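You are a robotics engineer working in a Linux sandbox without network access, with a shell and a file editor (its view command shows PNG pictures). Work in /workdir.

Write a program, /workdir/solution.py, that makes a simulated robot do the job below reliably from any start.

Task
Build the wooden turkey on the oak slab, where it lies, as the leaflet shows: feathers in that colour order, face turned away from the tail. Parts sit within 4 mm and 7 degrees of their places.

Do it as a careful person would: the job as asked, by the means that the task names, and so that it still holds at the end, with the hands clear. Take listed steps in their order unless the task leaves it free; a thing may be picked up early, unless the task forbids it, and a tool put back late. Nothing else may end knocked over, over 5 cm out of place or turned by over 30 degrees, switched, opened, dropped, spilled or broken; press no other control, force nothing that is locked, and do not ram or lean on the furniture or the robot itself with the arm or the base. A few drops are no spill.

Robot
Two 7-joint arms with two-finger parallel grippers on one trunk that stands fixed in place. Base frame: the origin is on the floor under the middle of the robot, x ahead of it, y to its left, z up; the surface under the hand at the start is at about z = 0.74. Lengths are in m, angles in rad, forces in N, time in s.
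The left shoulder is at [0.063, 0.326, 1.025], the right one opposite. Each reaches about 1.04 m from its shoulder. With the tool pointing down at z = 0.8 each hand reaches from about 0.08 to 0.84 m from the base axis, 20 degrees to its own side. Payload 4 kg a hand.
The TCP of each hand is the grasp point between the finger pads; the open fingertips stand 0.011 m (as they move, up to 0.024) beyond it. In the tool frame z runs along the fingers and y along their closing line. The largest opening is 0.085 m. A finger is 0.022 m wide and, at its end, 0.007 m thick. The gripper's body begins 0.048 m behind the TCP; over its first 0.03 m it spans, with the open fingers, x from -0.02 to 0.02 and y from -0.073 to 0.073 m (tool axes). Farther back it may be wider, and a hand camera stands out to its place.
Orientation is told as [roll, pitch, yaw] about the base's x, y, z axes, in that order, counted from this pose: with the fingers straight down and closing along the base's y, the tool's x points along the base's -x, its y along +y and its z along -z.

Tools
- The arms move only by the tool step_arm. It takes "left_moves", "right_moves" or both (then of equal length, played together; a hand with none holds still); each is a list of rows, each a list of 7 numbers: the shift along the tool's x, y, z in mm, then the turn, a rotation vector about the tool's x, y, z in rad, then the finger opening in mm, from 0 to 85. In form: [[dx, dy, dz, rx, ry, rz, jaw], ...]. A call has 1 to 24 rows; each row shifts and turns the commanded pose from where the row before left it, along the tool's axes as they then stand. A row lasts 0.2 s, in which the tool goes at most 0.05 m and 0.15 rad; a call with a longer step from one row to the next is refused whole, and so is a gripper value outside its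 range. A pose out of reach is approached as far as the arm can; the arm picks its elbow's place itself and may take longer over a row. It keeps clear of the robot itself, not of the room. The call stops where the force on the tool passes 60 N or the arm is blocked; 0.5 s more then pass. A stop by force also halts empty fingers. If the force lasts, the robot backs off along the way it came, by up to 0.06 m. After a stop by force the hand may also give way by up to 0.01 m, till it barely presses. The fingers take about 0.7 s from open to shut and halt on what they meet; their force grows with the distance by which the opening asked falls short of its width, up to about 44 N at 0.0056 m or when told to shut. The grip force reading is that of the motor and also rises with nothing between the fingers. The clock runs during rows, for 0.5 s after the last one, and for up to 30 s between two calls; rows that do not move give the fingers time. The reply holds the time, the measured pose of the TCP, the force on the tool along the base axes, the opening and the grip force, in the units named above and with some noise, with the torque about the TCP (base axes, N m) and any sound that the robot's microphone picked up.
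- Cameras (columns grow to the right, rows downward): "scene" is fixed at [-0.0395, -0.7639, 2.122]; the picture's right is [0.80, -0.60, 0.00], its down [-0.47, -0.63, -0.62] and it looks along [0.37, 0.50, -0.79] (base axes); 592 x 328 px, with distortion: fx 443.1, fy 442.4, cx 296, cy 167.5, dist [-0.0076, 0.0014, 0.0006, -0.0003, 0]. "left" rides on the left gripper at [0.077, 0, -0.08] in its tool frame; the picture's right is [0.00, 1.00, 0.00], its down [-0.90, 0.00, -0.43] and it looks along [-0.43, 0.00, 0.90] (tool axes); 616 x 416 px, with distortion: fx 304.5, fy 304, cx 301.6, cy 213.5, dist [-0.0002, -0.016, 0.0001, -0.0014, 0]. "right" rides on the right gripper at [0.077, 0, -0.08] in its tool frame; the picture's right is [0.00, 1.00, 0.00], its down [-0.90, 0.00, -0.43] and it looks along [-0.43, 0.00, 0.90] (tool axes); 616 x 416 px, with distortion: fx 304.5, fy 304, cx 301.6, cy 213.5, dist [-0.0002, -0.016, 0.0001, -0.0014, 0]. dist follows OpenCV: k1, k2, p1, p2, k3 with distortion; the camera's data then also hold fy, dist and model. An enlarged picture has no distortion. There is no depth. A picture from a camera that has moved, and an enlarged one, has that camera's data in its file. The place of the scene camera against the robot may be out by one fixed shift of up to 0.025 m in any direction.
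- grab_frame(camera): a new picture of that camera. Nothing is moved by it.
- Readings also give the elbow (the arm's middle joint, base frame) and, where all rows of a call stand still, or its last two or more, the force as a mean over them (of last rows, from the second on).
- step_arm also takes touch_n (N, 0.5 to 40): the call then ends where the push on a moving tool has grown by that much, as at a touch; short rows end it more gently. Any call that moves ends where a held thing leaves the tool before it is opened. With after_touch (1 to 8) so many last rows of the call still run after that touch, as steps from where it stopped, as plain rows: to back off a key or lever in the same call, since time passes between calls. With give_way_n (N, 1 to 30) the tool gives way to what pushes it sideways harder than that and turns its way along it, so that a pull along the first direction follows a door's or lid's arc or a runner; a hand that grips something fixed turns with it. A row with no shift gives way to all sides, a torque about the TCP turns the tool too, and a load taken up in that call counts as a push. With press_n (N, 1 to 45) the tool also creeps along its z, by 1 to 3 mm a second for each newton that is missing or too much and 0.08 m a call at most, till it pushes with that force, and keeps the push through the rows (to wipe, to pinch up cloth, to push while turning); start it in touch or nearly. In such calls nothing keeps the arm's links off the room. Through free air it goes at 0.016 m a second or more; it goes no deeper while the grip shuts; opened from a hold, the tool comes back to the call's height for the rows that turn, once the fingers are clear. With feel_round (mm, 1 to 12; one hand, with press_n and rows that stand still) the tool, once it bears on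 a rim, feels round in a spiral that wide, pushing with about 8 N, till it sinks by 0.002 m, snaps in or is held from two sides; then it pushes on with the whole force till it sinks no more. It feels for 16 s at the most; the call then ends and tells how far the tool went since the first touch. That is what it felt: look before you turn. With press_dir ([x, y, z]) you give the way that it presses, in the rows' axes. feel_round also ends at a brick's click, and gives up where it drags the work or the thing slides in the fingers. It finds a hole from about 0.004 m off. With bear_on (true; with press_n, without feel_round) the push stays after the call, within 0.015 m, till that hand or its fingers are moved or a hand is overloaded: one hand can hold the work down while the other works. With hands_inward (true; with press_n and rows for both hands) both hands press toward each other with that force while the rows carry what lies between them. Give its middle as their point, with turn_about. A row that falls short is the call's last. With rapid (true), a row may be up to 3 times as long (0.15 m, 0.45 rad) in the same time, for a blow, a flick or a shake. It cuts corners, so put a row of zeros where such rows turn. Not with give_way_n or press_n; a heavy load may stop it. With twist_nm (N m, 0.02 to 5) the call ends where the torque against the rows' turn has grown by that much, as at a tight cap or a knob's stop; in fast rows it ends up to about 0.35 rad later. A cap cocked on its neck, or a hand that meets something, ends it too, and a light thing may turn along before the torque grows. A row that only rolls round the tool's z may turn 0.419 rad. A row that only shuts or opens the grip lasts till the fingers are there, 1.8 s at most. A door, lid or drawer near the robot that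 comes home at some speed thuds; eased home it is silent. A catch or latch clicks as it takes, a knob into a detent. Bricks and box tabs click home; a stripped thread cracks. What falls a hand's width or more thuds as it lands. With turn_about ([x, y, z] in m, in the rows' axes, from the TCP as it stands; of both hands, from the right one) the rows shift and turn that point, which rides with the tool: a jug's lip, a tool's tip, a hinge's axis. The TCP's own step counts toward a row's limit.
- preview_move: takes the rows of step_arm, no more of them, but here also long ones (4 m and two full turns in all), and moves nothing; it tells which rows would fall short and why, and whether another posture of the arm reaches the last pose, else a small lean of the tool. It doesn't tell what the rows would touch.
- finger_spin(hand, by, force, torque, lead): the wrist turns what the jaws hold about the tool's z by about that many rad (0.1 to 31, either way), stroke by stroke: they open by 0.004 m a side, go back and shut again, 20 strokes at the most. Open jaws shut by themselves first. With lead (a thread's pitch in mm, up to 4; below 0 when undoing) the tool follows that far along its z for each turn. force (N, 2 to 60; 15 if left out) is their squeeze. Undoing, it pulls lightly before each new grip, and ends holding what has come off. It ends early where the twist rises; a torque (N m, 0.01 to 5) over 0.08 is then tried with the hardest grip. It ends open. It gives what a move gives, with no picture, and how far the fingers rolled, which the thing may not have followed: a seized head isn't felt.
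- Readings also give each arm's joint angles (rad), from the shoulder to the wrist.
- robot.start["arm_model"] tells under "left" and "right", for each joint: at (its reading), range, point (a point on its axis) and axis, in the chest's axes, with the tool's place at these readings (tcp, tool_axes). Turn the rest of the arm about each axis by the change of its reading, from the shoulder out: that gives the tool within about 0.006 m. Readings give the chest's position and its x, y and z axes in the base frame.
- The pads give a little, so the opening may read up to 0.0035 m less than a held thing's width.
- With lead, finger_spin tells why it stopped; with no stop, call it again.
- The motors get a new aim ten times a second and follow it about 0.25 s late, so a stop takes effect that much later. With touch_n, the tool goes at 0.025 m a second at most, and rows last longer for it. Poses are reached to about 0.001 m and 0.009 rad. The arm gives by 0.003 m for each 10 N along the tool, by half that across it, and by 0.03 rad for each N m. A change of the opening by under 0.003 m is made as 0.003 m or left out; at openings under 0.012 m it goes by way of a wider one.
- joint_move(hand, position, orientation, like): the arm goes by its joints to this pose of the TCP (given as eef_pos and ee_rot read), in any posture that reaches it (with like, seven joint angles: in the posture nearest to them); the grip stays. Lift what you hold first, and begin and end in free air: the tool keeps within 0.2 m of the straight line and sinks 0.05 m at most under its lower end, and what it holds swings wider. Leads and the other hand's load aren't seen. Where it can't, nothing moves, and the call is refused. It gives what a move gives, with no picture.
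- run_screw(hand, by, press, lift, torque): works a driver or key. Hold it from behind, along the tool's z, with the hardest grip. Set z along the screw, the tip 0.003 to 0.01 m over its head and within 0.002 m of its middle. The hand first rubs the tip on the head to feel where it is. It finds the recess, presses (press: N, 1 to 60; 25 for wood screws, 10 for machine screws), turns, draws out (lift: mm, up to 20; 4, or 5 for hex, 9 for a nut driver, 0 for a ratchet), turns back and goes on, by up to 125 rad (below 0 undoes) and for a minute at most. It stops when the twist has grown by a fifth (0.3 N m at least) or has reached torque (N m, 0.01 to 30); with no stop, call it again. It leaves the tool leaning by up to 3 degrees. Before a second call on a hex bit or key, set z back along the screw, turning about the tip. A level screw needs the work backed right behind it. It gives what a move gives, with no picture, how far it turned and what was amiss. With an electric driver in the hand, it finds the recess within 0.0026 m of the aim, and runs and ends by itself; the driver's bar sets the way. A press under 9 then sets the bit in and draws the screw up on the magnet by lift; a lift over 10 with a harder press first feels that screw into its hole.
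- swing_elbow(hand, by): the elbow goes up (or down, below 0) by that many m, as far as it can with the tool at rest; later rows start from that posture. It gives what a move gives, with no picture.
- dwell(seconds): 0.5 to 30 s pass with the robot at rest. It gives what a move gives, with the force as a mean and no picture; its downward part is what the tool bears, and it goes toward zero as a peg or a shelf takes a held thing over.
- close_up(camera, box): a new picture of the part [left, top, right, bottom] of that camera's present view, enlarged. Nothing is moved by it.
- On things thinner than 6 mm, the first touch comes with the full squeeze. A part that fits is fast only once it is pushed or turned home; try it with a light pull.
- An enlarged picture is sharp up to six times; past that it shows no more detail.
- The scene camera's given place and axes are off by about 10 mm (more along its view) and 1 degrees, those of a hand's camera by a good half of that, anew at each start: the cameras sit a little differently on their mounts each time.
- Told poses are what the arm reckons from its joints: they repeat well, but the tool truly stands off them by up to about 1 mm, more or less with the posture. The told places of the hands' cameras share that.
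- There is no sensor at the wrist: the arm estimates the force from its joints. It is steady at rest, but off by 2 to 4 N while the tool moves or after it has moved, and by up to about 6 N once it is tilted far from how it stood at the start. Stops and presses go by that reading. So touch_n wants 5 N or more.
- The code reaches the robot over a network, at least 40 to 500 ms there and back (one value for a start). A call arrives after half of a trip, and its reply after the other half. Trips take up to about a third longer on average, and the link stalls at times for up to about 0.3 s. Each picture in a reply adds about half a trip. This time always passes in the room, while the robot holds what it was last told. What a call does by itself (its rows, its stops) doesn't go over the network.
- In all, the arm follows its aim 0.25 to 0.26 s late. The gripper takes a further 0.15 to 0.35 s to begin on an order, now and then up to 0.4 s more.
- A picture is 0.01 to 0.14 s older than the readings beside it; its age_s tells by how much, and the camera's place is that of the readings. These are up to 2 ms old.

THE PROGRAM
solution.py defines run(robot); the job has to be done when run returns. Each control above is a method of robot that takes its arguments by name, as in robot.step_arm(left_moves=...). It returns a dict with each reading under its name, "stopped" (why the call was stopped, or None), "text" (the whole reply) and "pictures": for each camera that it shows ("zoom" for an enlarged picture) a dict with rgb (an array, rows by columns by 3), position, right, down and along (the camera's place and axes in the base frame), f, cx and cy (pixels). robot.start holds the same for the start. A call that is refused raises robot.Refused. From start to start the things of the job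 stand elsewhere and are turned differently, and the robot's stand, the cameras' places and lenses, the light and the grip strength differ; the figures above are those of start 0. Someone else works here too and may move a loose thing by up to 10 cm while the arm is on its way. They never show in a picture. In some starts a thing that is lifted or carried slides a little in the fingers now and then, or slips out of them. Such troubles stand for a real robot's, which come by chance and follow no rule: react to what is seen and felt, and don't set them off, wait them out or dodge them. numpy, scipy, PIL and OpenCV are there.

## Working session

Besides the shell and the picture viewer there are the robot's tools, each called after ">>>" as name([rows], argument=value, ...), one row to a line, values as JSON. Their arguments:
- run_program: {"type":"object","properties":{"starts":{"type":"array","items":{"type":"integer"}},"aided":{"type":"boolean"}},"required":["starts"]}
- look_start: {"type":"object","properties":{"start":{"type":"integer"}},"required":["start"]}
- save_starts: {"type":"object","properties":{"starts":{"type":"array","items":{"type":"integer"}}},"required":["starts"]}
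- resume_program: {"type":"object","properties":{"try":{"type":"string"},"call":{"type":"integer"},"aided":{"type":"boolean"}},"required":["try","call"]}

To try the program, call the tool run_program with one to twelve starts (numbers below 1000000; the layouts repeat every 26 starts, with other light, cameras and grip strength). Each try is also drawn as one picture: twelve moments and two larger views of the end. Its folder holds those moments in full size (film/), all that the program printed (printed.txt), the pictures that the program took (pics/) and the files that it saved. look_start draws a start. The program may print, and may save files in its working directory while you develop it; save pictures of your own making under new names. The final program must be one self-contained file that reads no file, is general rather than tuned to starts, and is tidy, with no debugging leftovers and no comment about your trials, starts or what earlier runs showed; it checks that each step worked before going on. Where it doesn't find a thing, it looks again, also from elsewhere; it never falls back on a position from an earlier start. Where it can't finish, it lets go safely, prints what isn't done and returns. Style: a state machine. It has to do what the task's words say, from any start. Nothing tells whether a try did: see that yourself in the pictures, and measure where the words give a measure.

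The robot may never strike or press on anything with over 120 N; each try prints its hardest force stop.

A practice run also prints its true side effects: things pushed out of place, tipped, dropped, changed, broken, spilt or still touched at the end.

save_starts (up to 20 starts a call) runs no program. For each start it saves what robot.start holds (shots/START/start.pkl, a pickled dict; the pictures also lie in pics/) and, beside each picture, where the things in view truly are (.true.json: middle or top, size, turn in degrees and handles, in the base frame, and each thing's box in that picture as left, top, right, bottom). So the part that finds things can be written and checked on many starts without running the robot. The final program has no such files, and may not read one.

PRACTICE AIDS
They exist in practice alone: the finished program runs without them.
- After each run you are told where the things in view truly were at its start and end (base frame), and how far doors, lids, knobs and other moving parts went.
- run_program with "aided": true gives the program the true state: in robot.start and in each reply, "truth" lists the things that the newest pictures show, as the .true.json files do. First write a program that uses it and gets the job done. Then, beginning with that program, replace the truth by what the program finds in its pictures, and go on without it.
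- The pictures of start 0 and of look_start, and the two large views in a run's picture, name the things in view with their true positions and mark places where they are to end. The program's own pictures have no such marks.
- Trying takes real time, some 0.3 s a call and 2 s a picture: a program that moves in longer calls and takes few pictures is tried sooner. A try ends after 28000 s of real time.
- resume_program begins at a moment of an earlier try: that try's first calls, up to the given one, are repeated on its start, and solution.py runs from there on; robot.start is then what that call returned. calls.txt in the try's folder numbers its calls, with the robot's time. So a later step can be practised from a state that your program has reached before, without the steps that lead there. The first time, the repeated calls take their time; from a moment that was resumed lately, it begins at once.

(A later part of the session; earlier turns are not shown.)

>>> run_program(starts=[152,153,154,155,156,157,158,159,160,161,162,163])

```text
start 152: the program ran to its end; ended at 1176 s after 599 calls; force stops 0; side effects: none; picture: runs/029_start152/film.png
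truly, at the start (base frame, m): tail holder middle [0.75, -0.235, 0.807], turned -90.0 degrees; red feather middle [0.533, 0.315, 0.804], turned -90.0 degrees; orange feather middle [0.653, 0.195, 0.804], turned -90.0 degrees; yellow feather middle [0.533, 0.255, 0.804], turned -90.0 degrees; green feather middle [0.653, 0.315, 0.804], turned -90.0 degrees; yellow feather middle [0.653, 0.375, 0.804], turned -90.0 degrees; orange feather middle [0.533, 0.195, 0.804], turned -90.0 degrees; red feather middle [0.653, 0.255, 0.804], turned -90.0 degrees; turkey body middle [0.494, -0.461, 0.758], turned 158.0 degrees; turkey wing middle [0.645, -0.21, 0.789], turned -90.0 degrees; turkey wing middle [0.645, -0.275, 0.789], turned -90.0 degrees; turkey head middle [0.596, -0.191, 0.759], turned 29.0 degrees; turkey hat middle [0.772, 0.036, 0.762], turned -17.0 degrees; wooden pumpkin middle [0.718, -0.029, 0.768], turned 85.0 degrees; oak slab middle [0.59, 0.025, 0.771], turned -90.0 degrees; turkey board middle [0.635, 0.025, 0.753], turned -90.0 degrees
truly, at the end (base frame, m): tail holder middle [0.63, 0.025, 0.821], turned -90.0 degrees; red feather middle [0.63, -0.06, 0.866], turned 90.0 degrees; orange feather middle [0.629, 0.088, 0.892], turned -90.0 degrees; yellow feather middle [0.63, -0.01, 0.91], turned -90.0 degrees; green feather middle [0.63, 0.025, 0.916], turned -90.0 degrees; yellow feather middle [0.631, 0.06, 0.91], turned -90.0 degrees; orange feather middle [0.63, -0.039, 0.892], turned -90.0 degrees; red feather middle [0.629, 0.109, 0.866], turned -90.0 degrees; turkey body middle [0.568, 0.025, 0.811], turned 90.0 degrees; turkey wing middle [0.567, 0.083, 0.842], turned -90.0 degrees; turkey wing middle [0.568, -0.034, 0.842], turned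 -90.0 degrees; turkey head middle [0.56, 0.024, 0.882], turned -90.0 degrees; turkey hat middle [0.565, 0.024, 0.927], turned 20.0 degrees; wooden pumpkin middle [0.563, -0.049, 0.8], turned 50.0 degrees
carry: the left arm refused a move: it found no way there; nothing moved
carry: the left arm refused a move: it found no way there; nothing moved

start 153: the program ran to its end; ended at 1019 s after 556 calls; force stops 0; side effects: none; picture: runs/029_start153/film.png
truly, at the start (base frame, m): tail holder middle [0.75, -0.135, 0.807], turned -90.0 degrees; red feather middle [0.533, 0.415, 0.804], turned -90.0 degrees; orange feather middle [0.653, 0.295, 0.804], turned -90.0 degrees; yellow feather middle [0.533, 0.355, 0.804], turned -90.0 degrees; green feather middle [0.653, 0.415, 0.804], turned -90.0 degrees; yellow feather middle [0.653, 0.475, 0.804], turned -90.0 degrees; orange feather middle [0.533, 0.295, 0.804], turned -90.0 degrees; red feather middle [0.653, 0.355, 0.804], turned -90.0 degrees; turkey body middle [0.685, -0.133, 0.796], turned 87.0 degrees; turkey wing middle [0.645, -0.11, 0.789], turned -90.0 degrees; turkey wing middle [0.645, -0.175, 0.789], turned -90.0 degrees; turkey head middle [0.582, -0.022, 0.759], turned 37.0 degrees; turkey hat middle [0.771, 0.153, 0.762], turned 151.0 degrees; wooden pumpkin middle [0.714, 0.061, 0.768], turned 21.0 degrees; oak slab middle [0.59, 0.125, 0.771], turned -90.0 degrees; turkey board middle [0.635, 0.125, 0.753], turned -90.0 degrees
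truly, at the end (base frame, m): tail holder middle [0.63, 0.125, 0.821], turned -90.0 degrees; red feather middle [0.63, 0.04, 0.866], turned -90.0 degrees; orange feather middle [0.631, 0.188, 0.892], turned -90.0 degrees; yellow feather middle [0.628, 0.09, 0.91], turned -90.0 degrees; green feather middle [0.628, 0.124, 0.916], turned -90.0 degrees; yellow feather middle [0.631, 0.159, 0.91], turned -90.0 degrees; orange feather middle [0.63, 0.061, 0.892], turned -90.0 degrees; red feather middle [0.63, 0.209, 0.866], turned -90.0 degrees; turkey body middle [0.568, 0.125, 0.811], turned 89.0 degrees; turkey wing middle [0.57, 0.184, 0.842], turned -91.0 degrees; turkey wing middle [0.567, 0.066, 0.842], turned -91.0 degrees; turkey head middle [0.562, 0.125, 0.882], turned -91.0 degrees; turkey hat middle [0.568, 0.125, 0.927], turned 156.0 degrees; wooden pumpkin middle [0.563, 0.051, 0.8], turned -4.0 degrees; oak slab middle [0.59, 0.125, 0.771], turned -90.0 degrees

start 154: the program ran to its end; ended at 1243 s after 544 calls; force stops 0; side effects: none; picture: runs/029_start154/film.png
truly, at the start (base frame, m): tail holder middle [0.75, -0.185, 0.807], turned -90.0 degrees; red feather middle [0.533, 0.365, 0.804], turned -90.0 degrees; orange feather middle [0.653, 0.245, 0.804], turned -90.0 degrees; yellow feather middle [0.533, 0.305, 0.804], turned -90.0 degrees; green feather middle [0.653, 0.365, 0.804], turned -90.0 degrees; yellow feather middle [0.653, 0.425, 0.804], turned -90.0 degrees; orange feather middle [0.533, 0.245, 0.804], turned -90.0 degrees; red feather middle [0.653, 0.305, 0.804], turned -90.0 degrees; turkey body middle [0.577, -0.26, 0.796], turned -85.0 degrees; turkey wing middle [0.645, -0.16, 0.789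], turned -90.0 degrees; turkey wing middle [0.645, -0.225, 0.789], turned -90.0 degrees; turkey head middle [0.685, -0.093, 0.758], turned 130.0 degrees; turkey hat middle [0.764, 0.159, 0.762], turned 155.0 degrees; wooden pumpkin middle [0.726, 0.071, 0.768], turned 121.0 degrees; oak slab middle [0.59, 0.075, 0.771], turned -90.0 degrees; turkey board middle [0.635, 0.075, 0.753], turned -90.0 degrees
truly, at the end (base frame, m): tail holder middle [0.63, 0.075, 0.821], turned -90.0 degrees; red feather middle [0.63, -0.01, 0.866], turned 90.0 degrees; orange feather middle [0.63, 0.138, 0.892], turned -90.0 degrees; yellow feather middle [0.628, 0.04, 0.91], turned -90.0 degrees; green feather middle [0.63, 0.075, 0.916], turned -89.0 degrees; yellow feather middle [0.63, 0.11, 0.91], turned -90.0 degrees; orange feather middle [0.63, 0.011, 0.892], turned -90.0 degrees; red feather middle [0.631, 0.159, 0.866], turned -90.0 degrees; turkey body middle [0.568, 0.075, 0.811], turned 90.0 degrees; turkey wing middle [0.568, 0.133, 0.842], turned -90.0 degrees; turkey wing middle [0.568, 0.016, 0.842], turned -90.0 degrees; turkey head middle [0.56, 0.075, 0.882], turned -90.0 degrees; turkey hat middle [0.565, 0.075, 0.927], turned 150.0 degrees; wooden pumpkin middle [0.562, 0.002, 0.8], turned 105.0 degrees

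start 155: the program ran to its end; ended at 1273 s after 584 calls; force stops 0; side effects: none; picture: runs/029_start155/film.png
truly, at the start (base frame, m): tail holder middle [0.75, -0.185, 0.807], turned -90.0 degrees; red feather middle [0.533, 0.365, 0.804], turned -90.0 degrees; orange feather middle [0.653, 0.245, 0.804], turned -90.0 degrees; yellow feather middle [0.533, 0.305, 0.804], turned -90.0 degrees; green feather middle [0.653, 0.365, 0.804], turned -90.0 degrees; yellow feather middle [0.653, 0.425, 0.804], turned -90.0 degrees; orange feather middle [0.533, 0.245, 0.804], turned -90.0 degrees; red feather middle [0.653, 0.305, 0.804], turned -90.0 degrees; turkey body middle [0.58, -0.263, 0.796], turned 79.0 degrees; turkey wing middle [0.645, -0.16, 0.789], turned -90.0 degrees; turkey wing middle [0.645, -0.225, 0.789], turned -90.0 degrees; turkey head middle [0.714, -0.081, 0.758], turned -93.0 degrees; turkey hat middle [0.716, 0.08, 0.762], turned -118.0 degrees; wooden pumpkin middle [0.771, 0.016, 0.768], turned -173.0 degrees; oak slab middle [0.59, 0.075, 0.771], turned -90.0 degrees
truly, at the end (base frame, m): tail holder middle [0.631, 0.075, 0.821], turned -90.0 degrees; red feather middle [0.631, -0.009, 0.866], turned 90.0 degrees; orange feather middle [0.63, 0.139, 0.892], turned -90.0 degrees; yellow feather middle [0.63, 0.041, 0.91], turned -90.0 degrees; green feather middle [0.63, 0.075, 0.916], turned -90.0 degrees; yellow feather middle [0.63, 0.11, 0.91], turned -90.0 degrees; orange feather middle [0.63, 0.012, 0.892], turned -90.0 degrees; red feather middle [0.631, 0.16, 0.866], turned -90.0 degrees; turkey body middle [0.568, 0.075, 0.811], turned 91.0 degrees; turkey wing middle [0.567, 0.134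, 0.842], turned -89.0 degrees; turkey wing middle [0.569, 0.017, 0.842], turned -89.0 degrees; turkey head middle [0.562, 0.075, 0.882], turned -89.0 degrees; turkey hat middle [0.569, 0.075, 0.927], turned -129.0 degrees; wooden pumpkin middle [0.562, 0.002, 0.8], turned -163.0 degrees

start 156: the program ran to its end; ended at 1296 s after 603 calls; force stops 0; side effects: none; picture: runs/029_start156/film.png
truly, at the start (base frame, m): tail holder middle [0.75, -0.235, 0.807], turned -90.0 degrees; red feather middle [0.533, 0.315, 0.804], turned -90.0 degrees; orange feather middle [0.653, 0.195, 0.804], turned -90.0 degrees; yellow feather middle [0.533, 0.255, 0.804], turned -90.0 degrees; green feather middle [0.653, 0.315, 0.804], turned -90.0 degrees; yellow feather middle [0.653, 0.375, 0.804], turned -90.0 degrees; orange feather middle [0.533, 0.195, 0.804], turned -90.0 degrees; red feather middle [0.653, 0.255, 0.804], turned -90.0 degrees; turkey body middle [0.576, -0.275, 0.777], turned -173.0 degrees; turkey wing middle [0.645, -0.21, 0.789], turned -90.0 degrees; turkey wing middle [0.645, -0.275, 0.789], turned -90.0 degrees; turkey head middle [0.653, -0.142, 0.758], turned 87.0 degrees; turkey hat middle [0.766, 0.073, 0.762], turned 152.0 degrees; wooden pumpkin middle [0.73, -0.085, 0.768], turned 104.0 degrees; oak slab middle [0.59, 0.025, 0.771], turned -90.0 degrees; turkey board middle [0.635, 0.025, 0.753], turned -90.0 degrees
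truly, at the end (base frame, m): tail holder middle [0.63, 0.025, 0.821], turned -90.0 degrees; red feather middle [0.631, -0.059, 0.866], turned 90.0 degrees; orange feather middle [0.629, 0.088, 0.892], turned -90.0 degrees; yellow feather middle [0.63, -0.01, 0.91], turned -90.0 degrees; green feather middle [0.63, 0.025, 0.916], turned -90.0 degrees; yellow feather middle [0.63, 0.06, 0.91], turned -90.0 degrees; orange feather middle [0.63, -0.038, 0.892], turned -90.0 degrees; red feather middle [0.63, 0.109, 0.866], turned -90.0 degrees; turkey body middle [0.569, 0.025, 0.811], turned 90.0 degrees; turkey wing middle [0.568, 0.084, 0.842], turned -90.0 degrees; turkey wing middle [0.568, -0.034, 0.842], turned -90.0 degrees; turkey head middle [0.562, 0.025, 0.882], turned -90.0 degrees; turkey hat middle [0.569, 0.025, 0.927], turned 99.0 degrees; wooden pumpkin middle [0.562, -0.048, 0.8], turned 72.0 degrees
carry: the right arm refused a move: it found no way there; nothing moved
carry: the right arm refused a move: it found no way there; nothing moved
pick: the pumpkin is not where it was

start 157: the program ran to its end; ended at 1279 s after 575 calls; force stops 0; side effects: none; picture: runs/029_start157/film.png
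truly, at the start (base frame, m): tail holder middle [0.75, -0.335, 0.807], turned -90.0 degrees; red feather middle [0.533, 0.215, 0.804], turned -90.0 degrees; orange feather middle [0.653, 0.095, 0.804], turned -90.0 degrees; yellow feather middle [0.533, 0.155, 0.804], turned -90.0 degrees; green feather middle [0.653, 0.215, 0.804], turned -90.0 degrees; yellow feather middle [0.653, 0.275, 0.804], turned -90.0 degrees; orange feather middle [0.533, 0.095, 0.804], turned -90.0 degrees; red feather middle [0.653, 0.155, 0.804], turned -90.0 degrees; turkey body middle [0.649, -0.506, 0.788], turned -7.0 degrees; turkey wing middle [0.645, -0.31, 0.789], turned -90.0 degrees; turkey wing middle [0.645, -0.375, 0.789], turned -90.0 degrees; turkey head middle [0.572, -0.344, 0.759], turned 92.0 degrees; turkey hat middle [0.736, -0.042, 0.762], turned -105.0 degrees; wooden pumpkin middle [0.732, -0.158, 0.768], turned 17.0 degrees; oak slab middle [0.59, -0.075, 0.771], turned -90.0 degrees; turkey board middle [0.635, -0.075, 0.753], turned -90.0 degrees
truly, at the end (base frame, m): tail holder middle [0.63, -0.076, 0.821], turned -90.0 degrees; red feather middle [0.63, -0.16, 0.866], turned -90.0 degrees; orange feather middle [0.629, -0.013, 0.892], turned -90.0 degrees; yellow feather middle [0.63, -0.111, 0.91], turned -90.0 degrees; green feather middle [0.629, -0.076, 0.916], turned -90.0 degrees; yellow feather middle [0.63, -0.041, 0.91], turned -90.0 degrees; orange feather middle [0.63, -0.139, 0.892], turned -90.0 degrees; red feather middle [0.63, 0.008, 0.866], turned -90.0 degrees; turkey body middle [0.568, -0.076, 0.811], turned 90.0 degrees; turkey wing middle [0.569, -0.017, 0.842], turned -90.0 degrees; turkey wing middle [0.568, -0.135,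 0.842], turned -90.0 degrees; turkey head middle [0.561, -0.076, 0.882], turned -90.0 degrees; turkey hat middle [0.565, -0.076, 0.927], turned -125.0 degrees; wooden pumpkin middle [0.562, -0.15, 0.8], turned 15.0 degrees

start 158: the program ran to its end; ended at 1106 s after 611 calls; force stops 0; side effects: none; picture: runs/029_start158/film.png
truly, at the start (base frame, m): tail holder middle [0.8, -0.135, 0.807], turned -90.0 degrees; red feather middle [0.583, 0.415, 0.804], turned -90.0 degrees; orange feather middle [0.703, 0.295, 0.804], turned -90.0 degrees; yellow feather middle [0.583, 0.355, 0.804], turned -90.0 degrees; green feather middle [0.703, 0.415, 0.804], turned -90.0 degrees; yellow feather middle [0.703, 0.475, 0.804], turned -90.0 degrees; orange feather middle [0.583, 0.295, 0.804], turned -90.0 degrees; red feather middle [0.703, 0.355, 0.804], turned -90.0 degrees; turkey body middle [0.655, -0.095, 0.796], turned 85.0 degrees; turkey wing middle [0.695, -0.11, 0.789], turned -90.0 degrees; turkey wing middle [0.695, -0.175, 0.789], turned -90.0 degrees; turkey head middle [0.73, -0.096, 0.759], turned 6.0 degrees; turkey hat middle [0.778, 0.212, 0.762], turned -112.0 degrees; wooden pumpkin middle [0.801, 0.108, 0.768], turned 57.0 degrees; oak slab middle [0.64, 0.125, 0.771], turned -90.0 degrees; turkey board middle [0.685, 0.125, 0.753], turned -90.0 degrees
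truly, at the end (base frame, m): tail holder middle [0.68, 0.125, 0.821], turned -90.0 degrees; red feather middle [0.68, 0.041, 0.866], turned 90.0 degrees; orange feather middle [0.68, 0.188, 0.892], turned -90.0 degrees; yellow feather middle [0.68, 0.09, 0.91], turned -90.0 degrees; green feather middle [0.68, 0.125, 0.916], turned -90.0 degrees; yellow feather middle [0.68, 0.16, 0.91], turned -90.0 degrees; orange feather middle [0.68, 0.062, 0.892], turned 90.0 degrees; red feather middle [0.68, 0.209, 0.866], turned -90.0 degrees; turkey body middle [0.618, 0.125, 0.811], turned 90.0 degrees; turkey wing middle [0.617, 0.184, 0.842], turned -90.0 degrees; turkey wing middle [0.618, 0.066, 0.842], turned -90.0 degrees; turkey head middle [0.612, 0.125, 0.882], turned -90.0 degrees; turkey hat middle [0.618, 0.124, 0.927], turned -108.0 degrees; wooden pumpkin middle [0.612, 0.051, 0.8], turned 176.0 degrees

start 159: the program ran to its end; ended at 1068 s after 590 calls; force stops 0; side effects: none; picture: runs/029_start159/film.png
truly, at the start (base frame, m): tail holder middle [0.75, -0.285, 0.807], turned -90.0 degrees; red feather middle [0.533, 0.265, 0.804], turned -90.0 degrees; orange feather middle [0.653, 0.145, 0.804], turned -90.0 degrees; yellow feather middle [0.533, 0.205, 0.804], turned -90.0 degrees; green feather middle [0.653, 0.265, 0.804], turned -90.0 degrees; yellow feather middle [0.653, 0.325, 0.804], turned -90.0 degrees; orange feather middle [0.533, 0.145, 0.804], turned -90.0 degrees; red feather middle [0.653, 0.205, 0.804], turned -90.0 degrees; turkey body middle [0.694, -0.23, 0.796], turned -85.0 degrees; turkey wing middle [0.645, -0.26, 0.789], turned -90.0 degrees; turkey wing middle [0.645, -0.325, 0.789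], turned -90.0 degrees; turkey head middle [0.587, -0.278, 0.758], turned -26.0 degrees; turkey hat middle [0.776, -0.006, 0.762], turned 73.0 degrees; wooden pumpkin middle [0.768, -0.075, 0.768], turned -17.0 degrees; oak slab middle [0.59, -0.025, 0.771], turned -90.0 degrees; turkey board middle [0.635, -0.025, 0.753], turned -90.0 degrees
truly, at the end (base frame, m): tail holder middle [0.63, -0.025, 0.821], turned -90.0 degrees; red feather middle [0.63, -0.11, 0.866], turned -90.0 degrees; orange feather middle [0.629, 0.038, 0.892], turned -90.0 degrees; yellow feather middle [0.63, -0.06, 0.91], turned -90.0 degrees; green feather middle [0.628, -0.026, 0.916], turned -90.0 degrees; yellow feather middle [0.63, 0.009, 0.91], turned -90.0 degrees; orange feather middle [0.63, -0.089, 0.892], turned -90.0 degrees; red feather middle [0.629, 0.059, 0.866], turned -90.0 degrees; turkey body middle [0.568, -0.025, 0.811], turned -90.0 degrees; turkey wing middle [0.569, 0.034, 0.842], turned -90.0 degrees; turkey wing middle [0.568, -0.084, 0.842], turned -90.0 degrees; turkey head middle [0.562, -0.025, 0.882], turned -90.0 degrees; turkey hat middle [0.569, -0.025, 0.927], turned 79.0 degrees; wooden pumpkin middle [0.562, -0.099, 0.8], turned -14.0 degrees
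pick: the head slipped out of the right hand

start 160: the program ran to its end; ended at 662 s after 332 calls; force stops 0; side effects: none; picture: runs/029_start160/film.png
truly, at the start (base frame, m): tail holder middle [0.75, -0.135, 0.807], turned -90.0 degrees; red feather middle [0.533, 0.415, 0.804], turned -90.0 degrees; orange feather middle [0.653, 0.295, 0.804], turned -90.0 degrees; yellow feather middle [0.533, 0.355, 0.804], turned -90.0 degrees; green feather middle [0.653, 0.415, 0.804], turned -90.0 degrees; yellow feather middle [0.653, 0.475, 0.804], turned -90.0 degrees; orange feather middle [0.533, 0.295, 0.804], turned -90.0 degrees; red feather middle [0.653, 0.355, 0.804], turned -90.0 degrees; turkey body middle [0.582, -0.099, 0.796], turned 51.0 degrees; turkey wing middle [0.645, -0.11, 0.789], turned -90.0 degrees; turkey wing middle [0.645, -0.175, 0.789], turned -90.0 degrees; turkey head middle [0.795, -0.048, 0.757], turned -98.0 degrees; turkey hat middle [0.741, 0.231, 0.762], turned -61.0 degrees; wooden pumpkin middle [0.728, 0.117, 0.768], turned 129.0 degrees; oak slab middle [0.59, 0.125, 0.771], turned -90.0 degrees
truly, at the end (base frame, m): tail holder middle [0.63, 0.124, 0.821], turned -91.0 degrees; red feather middle [0.629, 0.04, 0.866], turned -91.0 degrees; orange feather middle [0.63, 0.188, 0.892], turned -91.0 degrees; yellow feather middle [0.63, 0.09, 0.91], turned -91.0 degrees; green feather middle [0.628, 0.124, 0.916], turned -91.0 degrees; yellow feather middle [0.63, 0.159, 0.91], turned -91.0 degrees; orange feather middle [0.628, 0.061, 0.892], turned -90.0 degrees; red feather middle [0.631, 0.209, 0.866], turned -91.0 degrees; turkey body middle [0.582, -0.099, 0.796], turned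 51.0 degrees; turkey wing middle [0.645, -0.11, 0.789], turned -90.0 degrees; turkey wing middle [0.645, -0.175, 0.789], turned -90.0 degrees; turkey head middle [0.795, -0.048, 0.757], turned -98.0 degrees; turkey hat middle [0.741, 0.231, 0.762], turned -61.0 degrees; wooden pumpkin middle [0.728, 0.117, 0.768], turned 129.0 degrees; oak slab middle [0.59, 0.125, 0.771], turned -90.0 degrees
pick: no way to bring the body to its place
pick: no way to bring the body to its place
pick: no way to bring the body to its place
pick: no way to bring the body to its place
pick: no way to bring the body to its place
pick: no way to bring the body to its place
pick: no way to bring the body to its place
pick: no way to bring the body to its place
pick: no way to bring the body to its place
pick: no way to bring the body to its place
pick: no way to bring the body to its place
pick: no way to bring the body to its place
not done: the body
not done: the pumpkin
not done: the wing
not done: the wing
not done: the head
not done: the hat

start 161: the program ran to its end; ended at 1276 s after 614 calls; force stops 0; side effects: none; picture: runs/029_start161/film.png
truly, at the start (base frame, m): tail holder middle [0.75, -0.235, 0.807], turned -90.0 degrees; red feather middle [0.533, 0.315, 0.804], turned -90.0 degrees; orange feather middle [0.653, 0.195, 0.804], turned -90.0 degrees; yellow feather middle [0.533, 0.255, 0.804], turned -90.0 degrees; green feather middle [0.653, 0.315, 0.804], turned -90.0 degrees; yellow feather middle [0.653, 0.375, 0.804], turned -90.0 degrees; orange feather middle [0.533, 0.195, 0.804], turned -90.0 degrees; red feather middle [0.653, 0.255, 0.804], turned -90.0 degrees; turkey body middle [0.363, -0.134, 0.788], turned -97.0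 degrees; turkey wing middle [0.645, -0.21, 0.789], turned -90.0 degrees; turkey wing middle [0.645, -0.275, 0.789], turned -90.0 degrees; turkey head middle [0.689, -0.183, 0.762], turned 108.0 degrees; turkey hat middle [0.737, 0.131, 0.762], turned 81.0 degrees; wooden pumpkin middle [0.737, -0.024, 0.768], turned 29.0 degrees; oak slab middle [0.59, 0.025, 0.771], turned -90.0 degrees; turkey board middle [0.635, 0.025, 0.753], turned -90.0 degrees
truly, at the end (base frame, m): tail holder middle [0.63, 0.025, 0.821], turned -90.0 degrees; red feather middle [0.63, -0.06, 0.866], turned 90.0 degrees; orange feather middle [0.629, 0.088, 0.892], turned -90.0 degrees; yellow feather middle [0.63, -0.01, 0.91], turned -90.0 degrees; green feather middle [0.628, 0.025, 0.916], turned -90.0 degrees; yellow feather middle [0.63, 0.059, 0.91], turned -90.0 degrees; orange feather middle [0.63, -0.039, 0.892], turned -90.0 degrees; red feather middle [0.63, 0.109, 0.866], turned -90.0 degrees; turkey body middle [0.568, 0.025, 0.811], turned -90.0 degrees; turkey wing middle [0.568, 0.083, 0.842], turned -90.0 degrees; turkey wing middle [0.567, -0.034, 0.842], turned -90.0 degrees; turkey head middle [0.56, 0.024, 0.882], turned -90.0 degrees; turkey hat middle [0.565, 0.024, 0.927], turned 65.0 degrees; wooden pumpkin middle [0.563, -0.049, 0.8], turned 19.0 degrees
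pick: the head is not where it was

start 162: the program ran to its end; ended at 1387 s after 617 calls; force stops 0; side effects: none; picture: runs/029_start162/film.png
truly, at the start (base frame, m): tail holder middle [0.8, -0.135, 0.807], turned -90.0 degrees; red feather middle [0.583, 0.415, 0.804], turned -90.0 degrees; orange feather middle [0.703, 0.295, 0.804], turned -90.0 degrees; yellow feather middle [0.583, 0.355, 0.804], turned -90.0 degrees; green feather middle [0.703, 0.415, 0.804], turned -90.0 degrees; yellow feather middle [0.703, 0.475, 0.804], turned -90.0 degrees; orange feather middle [0.583, 0.295, 0.804], turned -90.0 degrees; red feather middle [0.703, 0.355, 0.804], turned -90.0 degrees; turkey body middle [0.452, -0.042, 0.758], turned 106.0 degrees; turkey wing middle [0.695, -0.11, 0.789], turned -90.0 degrees; turkey wing middle [0.695, -0.175, 0.789], turned -90.0 degrees; turkey head middle [0.649, -0.162, 0.758], turned 163.0 degrees; turkey hat middle [0.763, 0.151, 0.762], turned -169.0 degrees; wooden pumpkin middle [0.769, 0.043, 0.768], turned -13.0 degrees; oak slab middle [0.64, 0.125, 0.771], turned -90.0 degrees; turkey board middle [0.685, 0.125, 0.753], turned -90.0 degrees
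truly, at the end (base frame, m): tail holder middle [0.681, 0.125, 0.821], turned -90.0 degrees; red feather middle [0.681, 0.041, 0.866], turned 90.0 degrees; orange feather middle [0.681, 0.188, 0.892], turned -90.0 degrees; yellow feather middle [0.68, 0.09, 0.91], turned -90.0 degrees; green feather middle [0.681, 0.125, 0.916], turned -90.0 degrees; yellow feather middle [0.68, 0.16, 0.91], turned -90.0 degrees; orange feather middle [0.68, 0.062, 0.892], turned 90.0 degrees; red feather middle [0.681, 0.209, 0.866], turned -90.0 degrees; turkey body middle [0.619, 0.125, 0.811], turned 90.0 degrees; turkey wing middle [0.619, 0.184, 0.842], turned -90.0 degrees; turkey wing middle [0.618, 0.066, 0.842], turned -90.0 degrees; turkey head middle [0.612, 0.125, 0.882], turned -90.0 degrees; turkey hat middle [0.618, 0.124, 0.927], turned -163.0 degrees; wooden pumpkin middle [0.613, 0.052, 0.8], turned -16.0 degrees
pick: the head slipped out of the right hand

start 163: the program ran to its end; ended at 1140 s after 571 calls; force stops 0; side effects: none; picture: runs/029_start163/film.png
truly, at the start (base frame, m): tail holder middle [0.75, -0.285, 0.807], turned -90.0 degrees; red feather middle [0.533, 0.265, 0.804], turned -90.0 degrees; orange feather middle [0.653, 0.145, 0.804], turned -90.0 degrees; yellow feather middle [0.533, 0.205, 0.804], turned -90.0 degrees; green feather middle [0.653, 0.265, 0.804], turned -90.0 degrees; yellow feather middle [0.653, 0.325, 0.804], turned -90.0 degrees; orange feather middle [0.533, 0.145, 0.804], turned -90.0 degrees; red feather middle [0.653, 0.205, 0.804], turned -90.0 degrees; turkey body middle [0.569, -0.323, 0.778], turned 7.0 degrees; turkey wing middle [0.645, -0.26, 0.789], turned -90.0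 degrees; turkey wing middle [0.645, -0.325, 0.789], turned -90.0 degrees; turkey head middle [0.605, -0.464, 0.75], turned 92.0 degrees; turkey hat middle [0.755, 0.052, 0.762], turned 89.0 degrees; wooden pumpkin middle [0.74, -0.085, 0.768], turned -90.0 degrees; oak slab middle [0.59, -0.025, 0.771], turned -90.0 degrees; turkey board middle [0.635, -0.025, 0.753], turned -90.0 degrees
truly, at the end (base frame, m): tail holder middle [0.63, -0.025, 0.821], turned -90.0 degrees; red feather middle [0.629, -0.109, 0.866], turned -90.0 degrees; orange feather middle [0.63, 0.039, 0.892], turned -90.0 degrees; yellow feather middle [0.629, -0.06, 0.91], turned -90.0 degrees; green feather middle [0.63, -0.025, 0.916], turned -90.0 degrees; yellow feather middle [0.63, 0.01, 0.91], turned -90.0 degrees; orange feather middle [0.628, -0.088, 0.892], turned -90.0 degrees; red feather middle [0.631, 0.059, 0.866], turned -90.0 degrees; turkey body middle [0.568, -0.024, 0.811], turned -90.0 degrees; turkey wing middle [0.568, 0.034, 0.842], turned -90.0 degrees; turkey wing middle [0.568, -0.083, 0.842], turned -90.0 degrees; turkey head middle [0.56, -0.024, 0.882], turned -90.0 degrees; turkey hat middle [0.564, -0.025, 0.927], turned 73.0 degrees; wooden pumpkin middle [0.562, -0.099, 0.8], turned -78.0 degrees
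```

View /workdir/runs/029_start160/film.png

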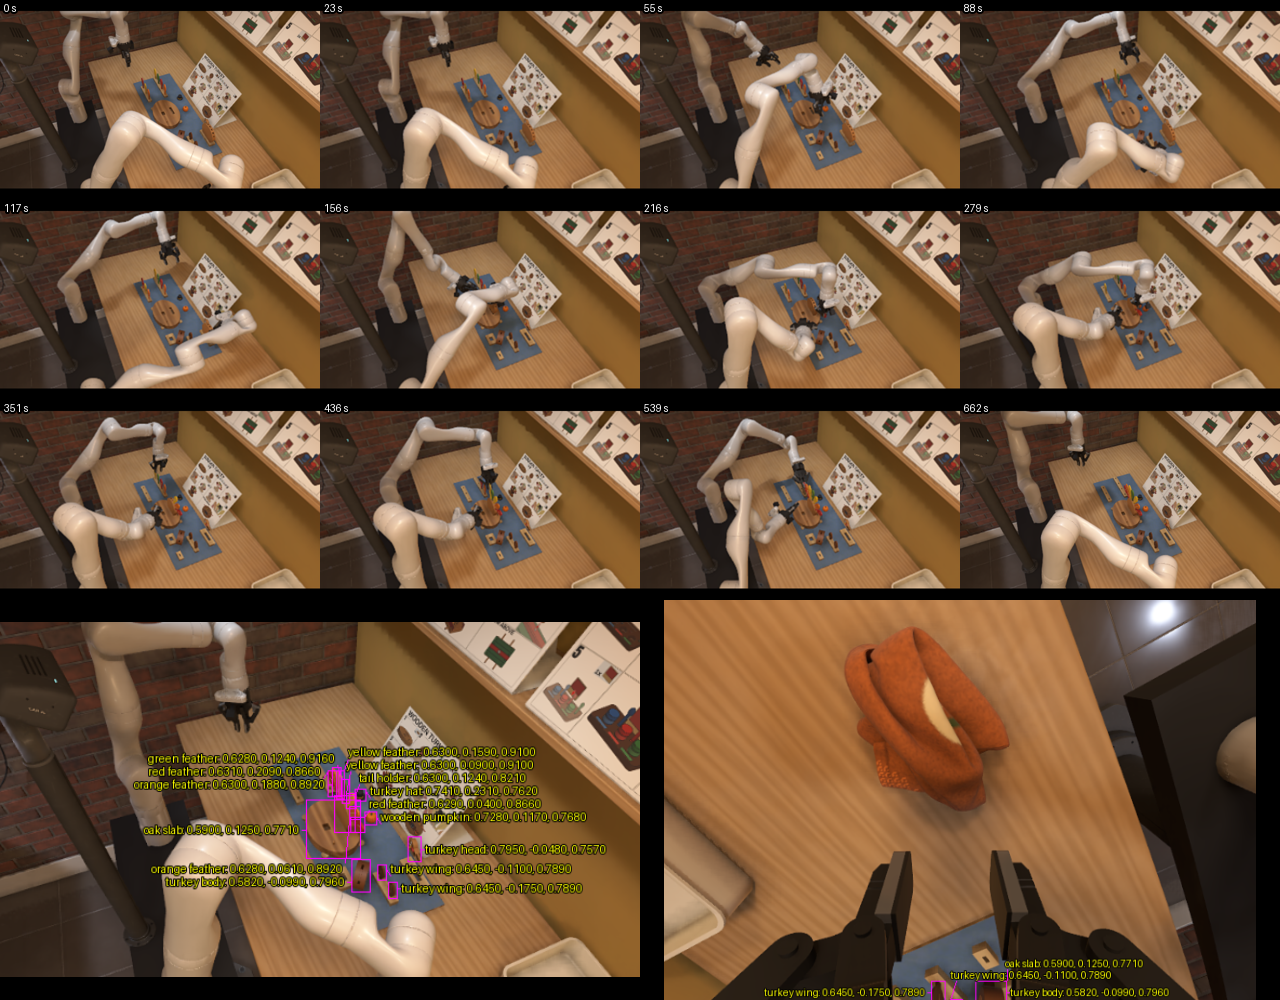

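```bash
cd /workdir; ls runs/029_start160 runs/029_start160/pics | head -30; cat runs/029_start160/calls.txt | tail -50 | cut -c1-150; cat dev/nopick.py dev/why.py | head -80; cat dev/fake.py | head -50
```

```text
runs/029_start160:
calls.txt
film
film.png
pics
printed.txt
solution.py

runs/029_start160/pics:
000_left.json
000_left.png
000_right.json
000_right.png
000_scene.json
000_scene.png
001_left.json
001_left.png
002_right.json
002_right.png
003_scene.json
003_scene.png
006_right.json
006_right.png
010_right.json
010_right.png
011_right.json
011_right.png
016_left.json
016_left.png
018_left.json
283 535.8 s close_up
284 536.2 s close_up
285 537.8 s step_arm
286 539.0 s step_arm
287 539.2 s close_up
288 539.6 s close_up
289 541.3 s step_arm
290 542.5 s step_arm
291 543.7 s step_arm
292 545.7 s step_arm
293 547.9 s step_arm
294 548.2 s close_up
295 548.6 s close_up
296 553.5 s step_arm
297 554.9 s step_arm
298 557.0 s step_arm
299 557.3 s close_up
300 557.8 s close_up
301 563.9 s step_arm
302 570.3 s step_arm
303 573.8 s step_arm
304 576.6 s step_arm
305 576.9 s grab_frame
306 581.0 s step_arm
307 581.3 s grab_frame
308 584.5 s close_up
309 588.4 s step_arm
310 588.7 s close_up
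311 594.5 s step_arm
312 594.7 s grab_frame
313 600.3 s step_arm
314 600.6 s grab_frame
315 605.7 s step_arm
316 606.0 s grab_frame
317 612.0 s step_arm
318 612.3 s grab_frame
319 618.7 s step_arm
320 618.9 s grab_frame
321 625.0 s step_arm
322 625.2 s grab_frame
323 631.0 s step_arm
324 631.3 s grab_frame
325 637.2 s step_arm
326 637.5 s grab_frame
327 643.5 s step_arm
328 643.8 s grab_frame
329 650.8 s step_arm
330 651.0 s grab_frame
331 658.5 s step_arm
332 661.9 s step_arm
from lib import *
d,c=sys.argv[1],int(sys.argv[2]); w,V,S=replay(d,c,'PICK')
p=next(p for p in w.parts if not p.seated); w.settle(p); th=w.things(p); print(p.pose[:3,:3].T,p.pose[:3,3]/MM, 'low',(apply(p.pose,p.shape.corners)[:,2].min()-w.board.pose[2,3])/MM)
def gd(g): return f'w{g.width} c{g.cost:.1f} at{(g.tool[:3,3]/MM).round()} z{g.tool[:3,2].round(1)}'
G=pinches(p,th); print(len(G)); names=['trunk','room','stoppers','stand','board','slab']+[q.name for q in th[6:]]
for g in G[:40:2]:
    T=p.pose@g.tool; r=[hand_room(T,g.width+7,[t]) for t in th]; i=np.argsort(r)[:2]
    print(gd(g),'dir',T[:3,2].round(1),[(names[k],round(r[k]/MM,1)) for k in i])
from lib import *
d=sys.argv[1]
for c in map(int,sys.argv[2:]):
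    w,V,S=replay(d,c,'HAND_OVER'); p=w.parts[S['part']]; arm=next(a for a in w.arms if a.load)
    g=Grasp(inv(arm.hold),arm.grasp.width,arm.grasp.cost); things=w.things(p)
    print(c,arm.side,'grasp',g.tool[:3,3]/MM,g.tool[:3,2],'planned',arm.grasp.tool[:3,3]/MM, 'dev',tw(inv(arm.grasp.tool)@g.tool))
    for name,gg in (('held',g),('ideal',arm.grasp)):
      for turn in p.kind.turns:
        tool=p.goal@turn@gg.tool; out=pose(at=p.goal[:3,2]*(p.kind.travel+APPROACH)*MM)
        path=np.array([[tool@shift(z=-STANDOFF),tool,out@tool]]); j,cost=arm.chain.follow(path[:,::-1],arm.joints)
        print('   ',name,'ik',cost,'room',hand_room(path[0],gg.width,things,w.clutter())/MM, 'open',hand_room(backed(tool,0,18,36,55),gg.width+14,things)/MM,'link',link_room(arm,j[0],things)/MM,j[0,1])
"""kinematic stand-in for the robot (no pictures), for checking plans offline"""
from lib import *
class Fake:
    class Refused(Exception): pass
    def __init__(s,start):
        s.start=start; s.arms={h:Arm(start,h) for h in('left','right')}; s.t=0; s.n=0; s.jm=0; s.verbose=False
        for a in s.arms.values(): a.off=inv(a.chain.forward(a.joints[None])[0][0])@a.pose
    def reply(s,text=''):
        r={'stopped':None,'text':text,'time_s':s.t}; s.n+=1
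        for h,a in s.arms.items():
            r[h+'_ee_rot']=Rotation.from_matrix(a.pose[:3,:3]@TOOL_DOWN).as_euler('xyz'); r[h+'_eef_pos']=a.pose[:3,3]; r[h+'_joint angles']=a.joints; r[h+'_opening']=a.opening*MM; r[h+'_force']=[0,0,0]
        return r
    def track(s,a,T):
        q=a.joints.copy()
        for k in range(12):
            X,P,A=(x[0] for x in a.chain.forward(q[None])); e=np.r_[T[:3,3]-X[:3,3],0.3*Rotation.from_matrix(T[:3,:3]@X[:3,:3].T).as_rotvec()]
            if np.linalg.norm(e)<2e-5: break
            J=np.vstack([np.cross(A,X[:3,3]-P).T,0.3*A.T]); d=J.T@np.linalg.solve(J@J.T+1e-5*np.eye(6),e); d*=min(1,0.2/np.abs(d).max()); q=np.clip(q+d,*a.chain.limits.T)
        a.joints=q; a.pose=a.chain.forward(q[None])[0][0]; return np.linalg.norm(e)<2e-3
    def step_arm(s,left_moves=None,right_moves=None,**k):
        ok=True
        for h,rows in(('left',left_moves),('right',right_moves)):
            a=s.arms[h]
            for r in rows or ():
                assert np.linalg.norm(r[:3])<=50 and np.linalg.norm(r[3:6])<=0.15,r
                a.aim=a.aim@exp6(np.r_[np.array(r[:3])*MM,r[3:6]]); ok&=s.track(a,a.aim); a.opening=max(r[6],getattr(a,'width',0)); s.t+=0.2
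            if rows and not ok: a.aim=a.pose
        s.t+=0.65; return s.reply('' if ok else 'short by')
    def joint_move(s,hand,position,orientation,like):
        a=s.arms[hand]; s.t+=1.3+np.abs(a.joints-like).max()/0.33; s.jm+=1; a.joints=np.array(like); a.aim=pose(Rotation.from_euler('xyz',orientation).as_matrix()@TOOL_DOWN,position); s.track(a,a.aim); return s.reply()
    def pic(s,h):
        a=s.arms[h]; C=a.pose@a.lens; s.n+=1
        return dict(a.picture,position=C[:3,3],right=C[:3,0],down=C[:3,1],along=C[:3,2])
    def grab_frame(s,camera): return {'pictures':{camera:s.pic(camera)}}
    def close_up(s,camera,box): return {'pictures':{'zoom':s.pic(camera)}}
```

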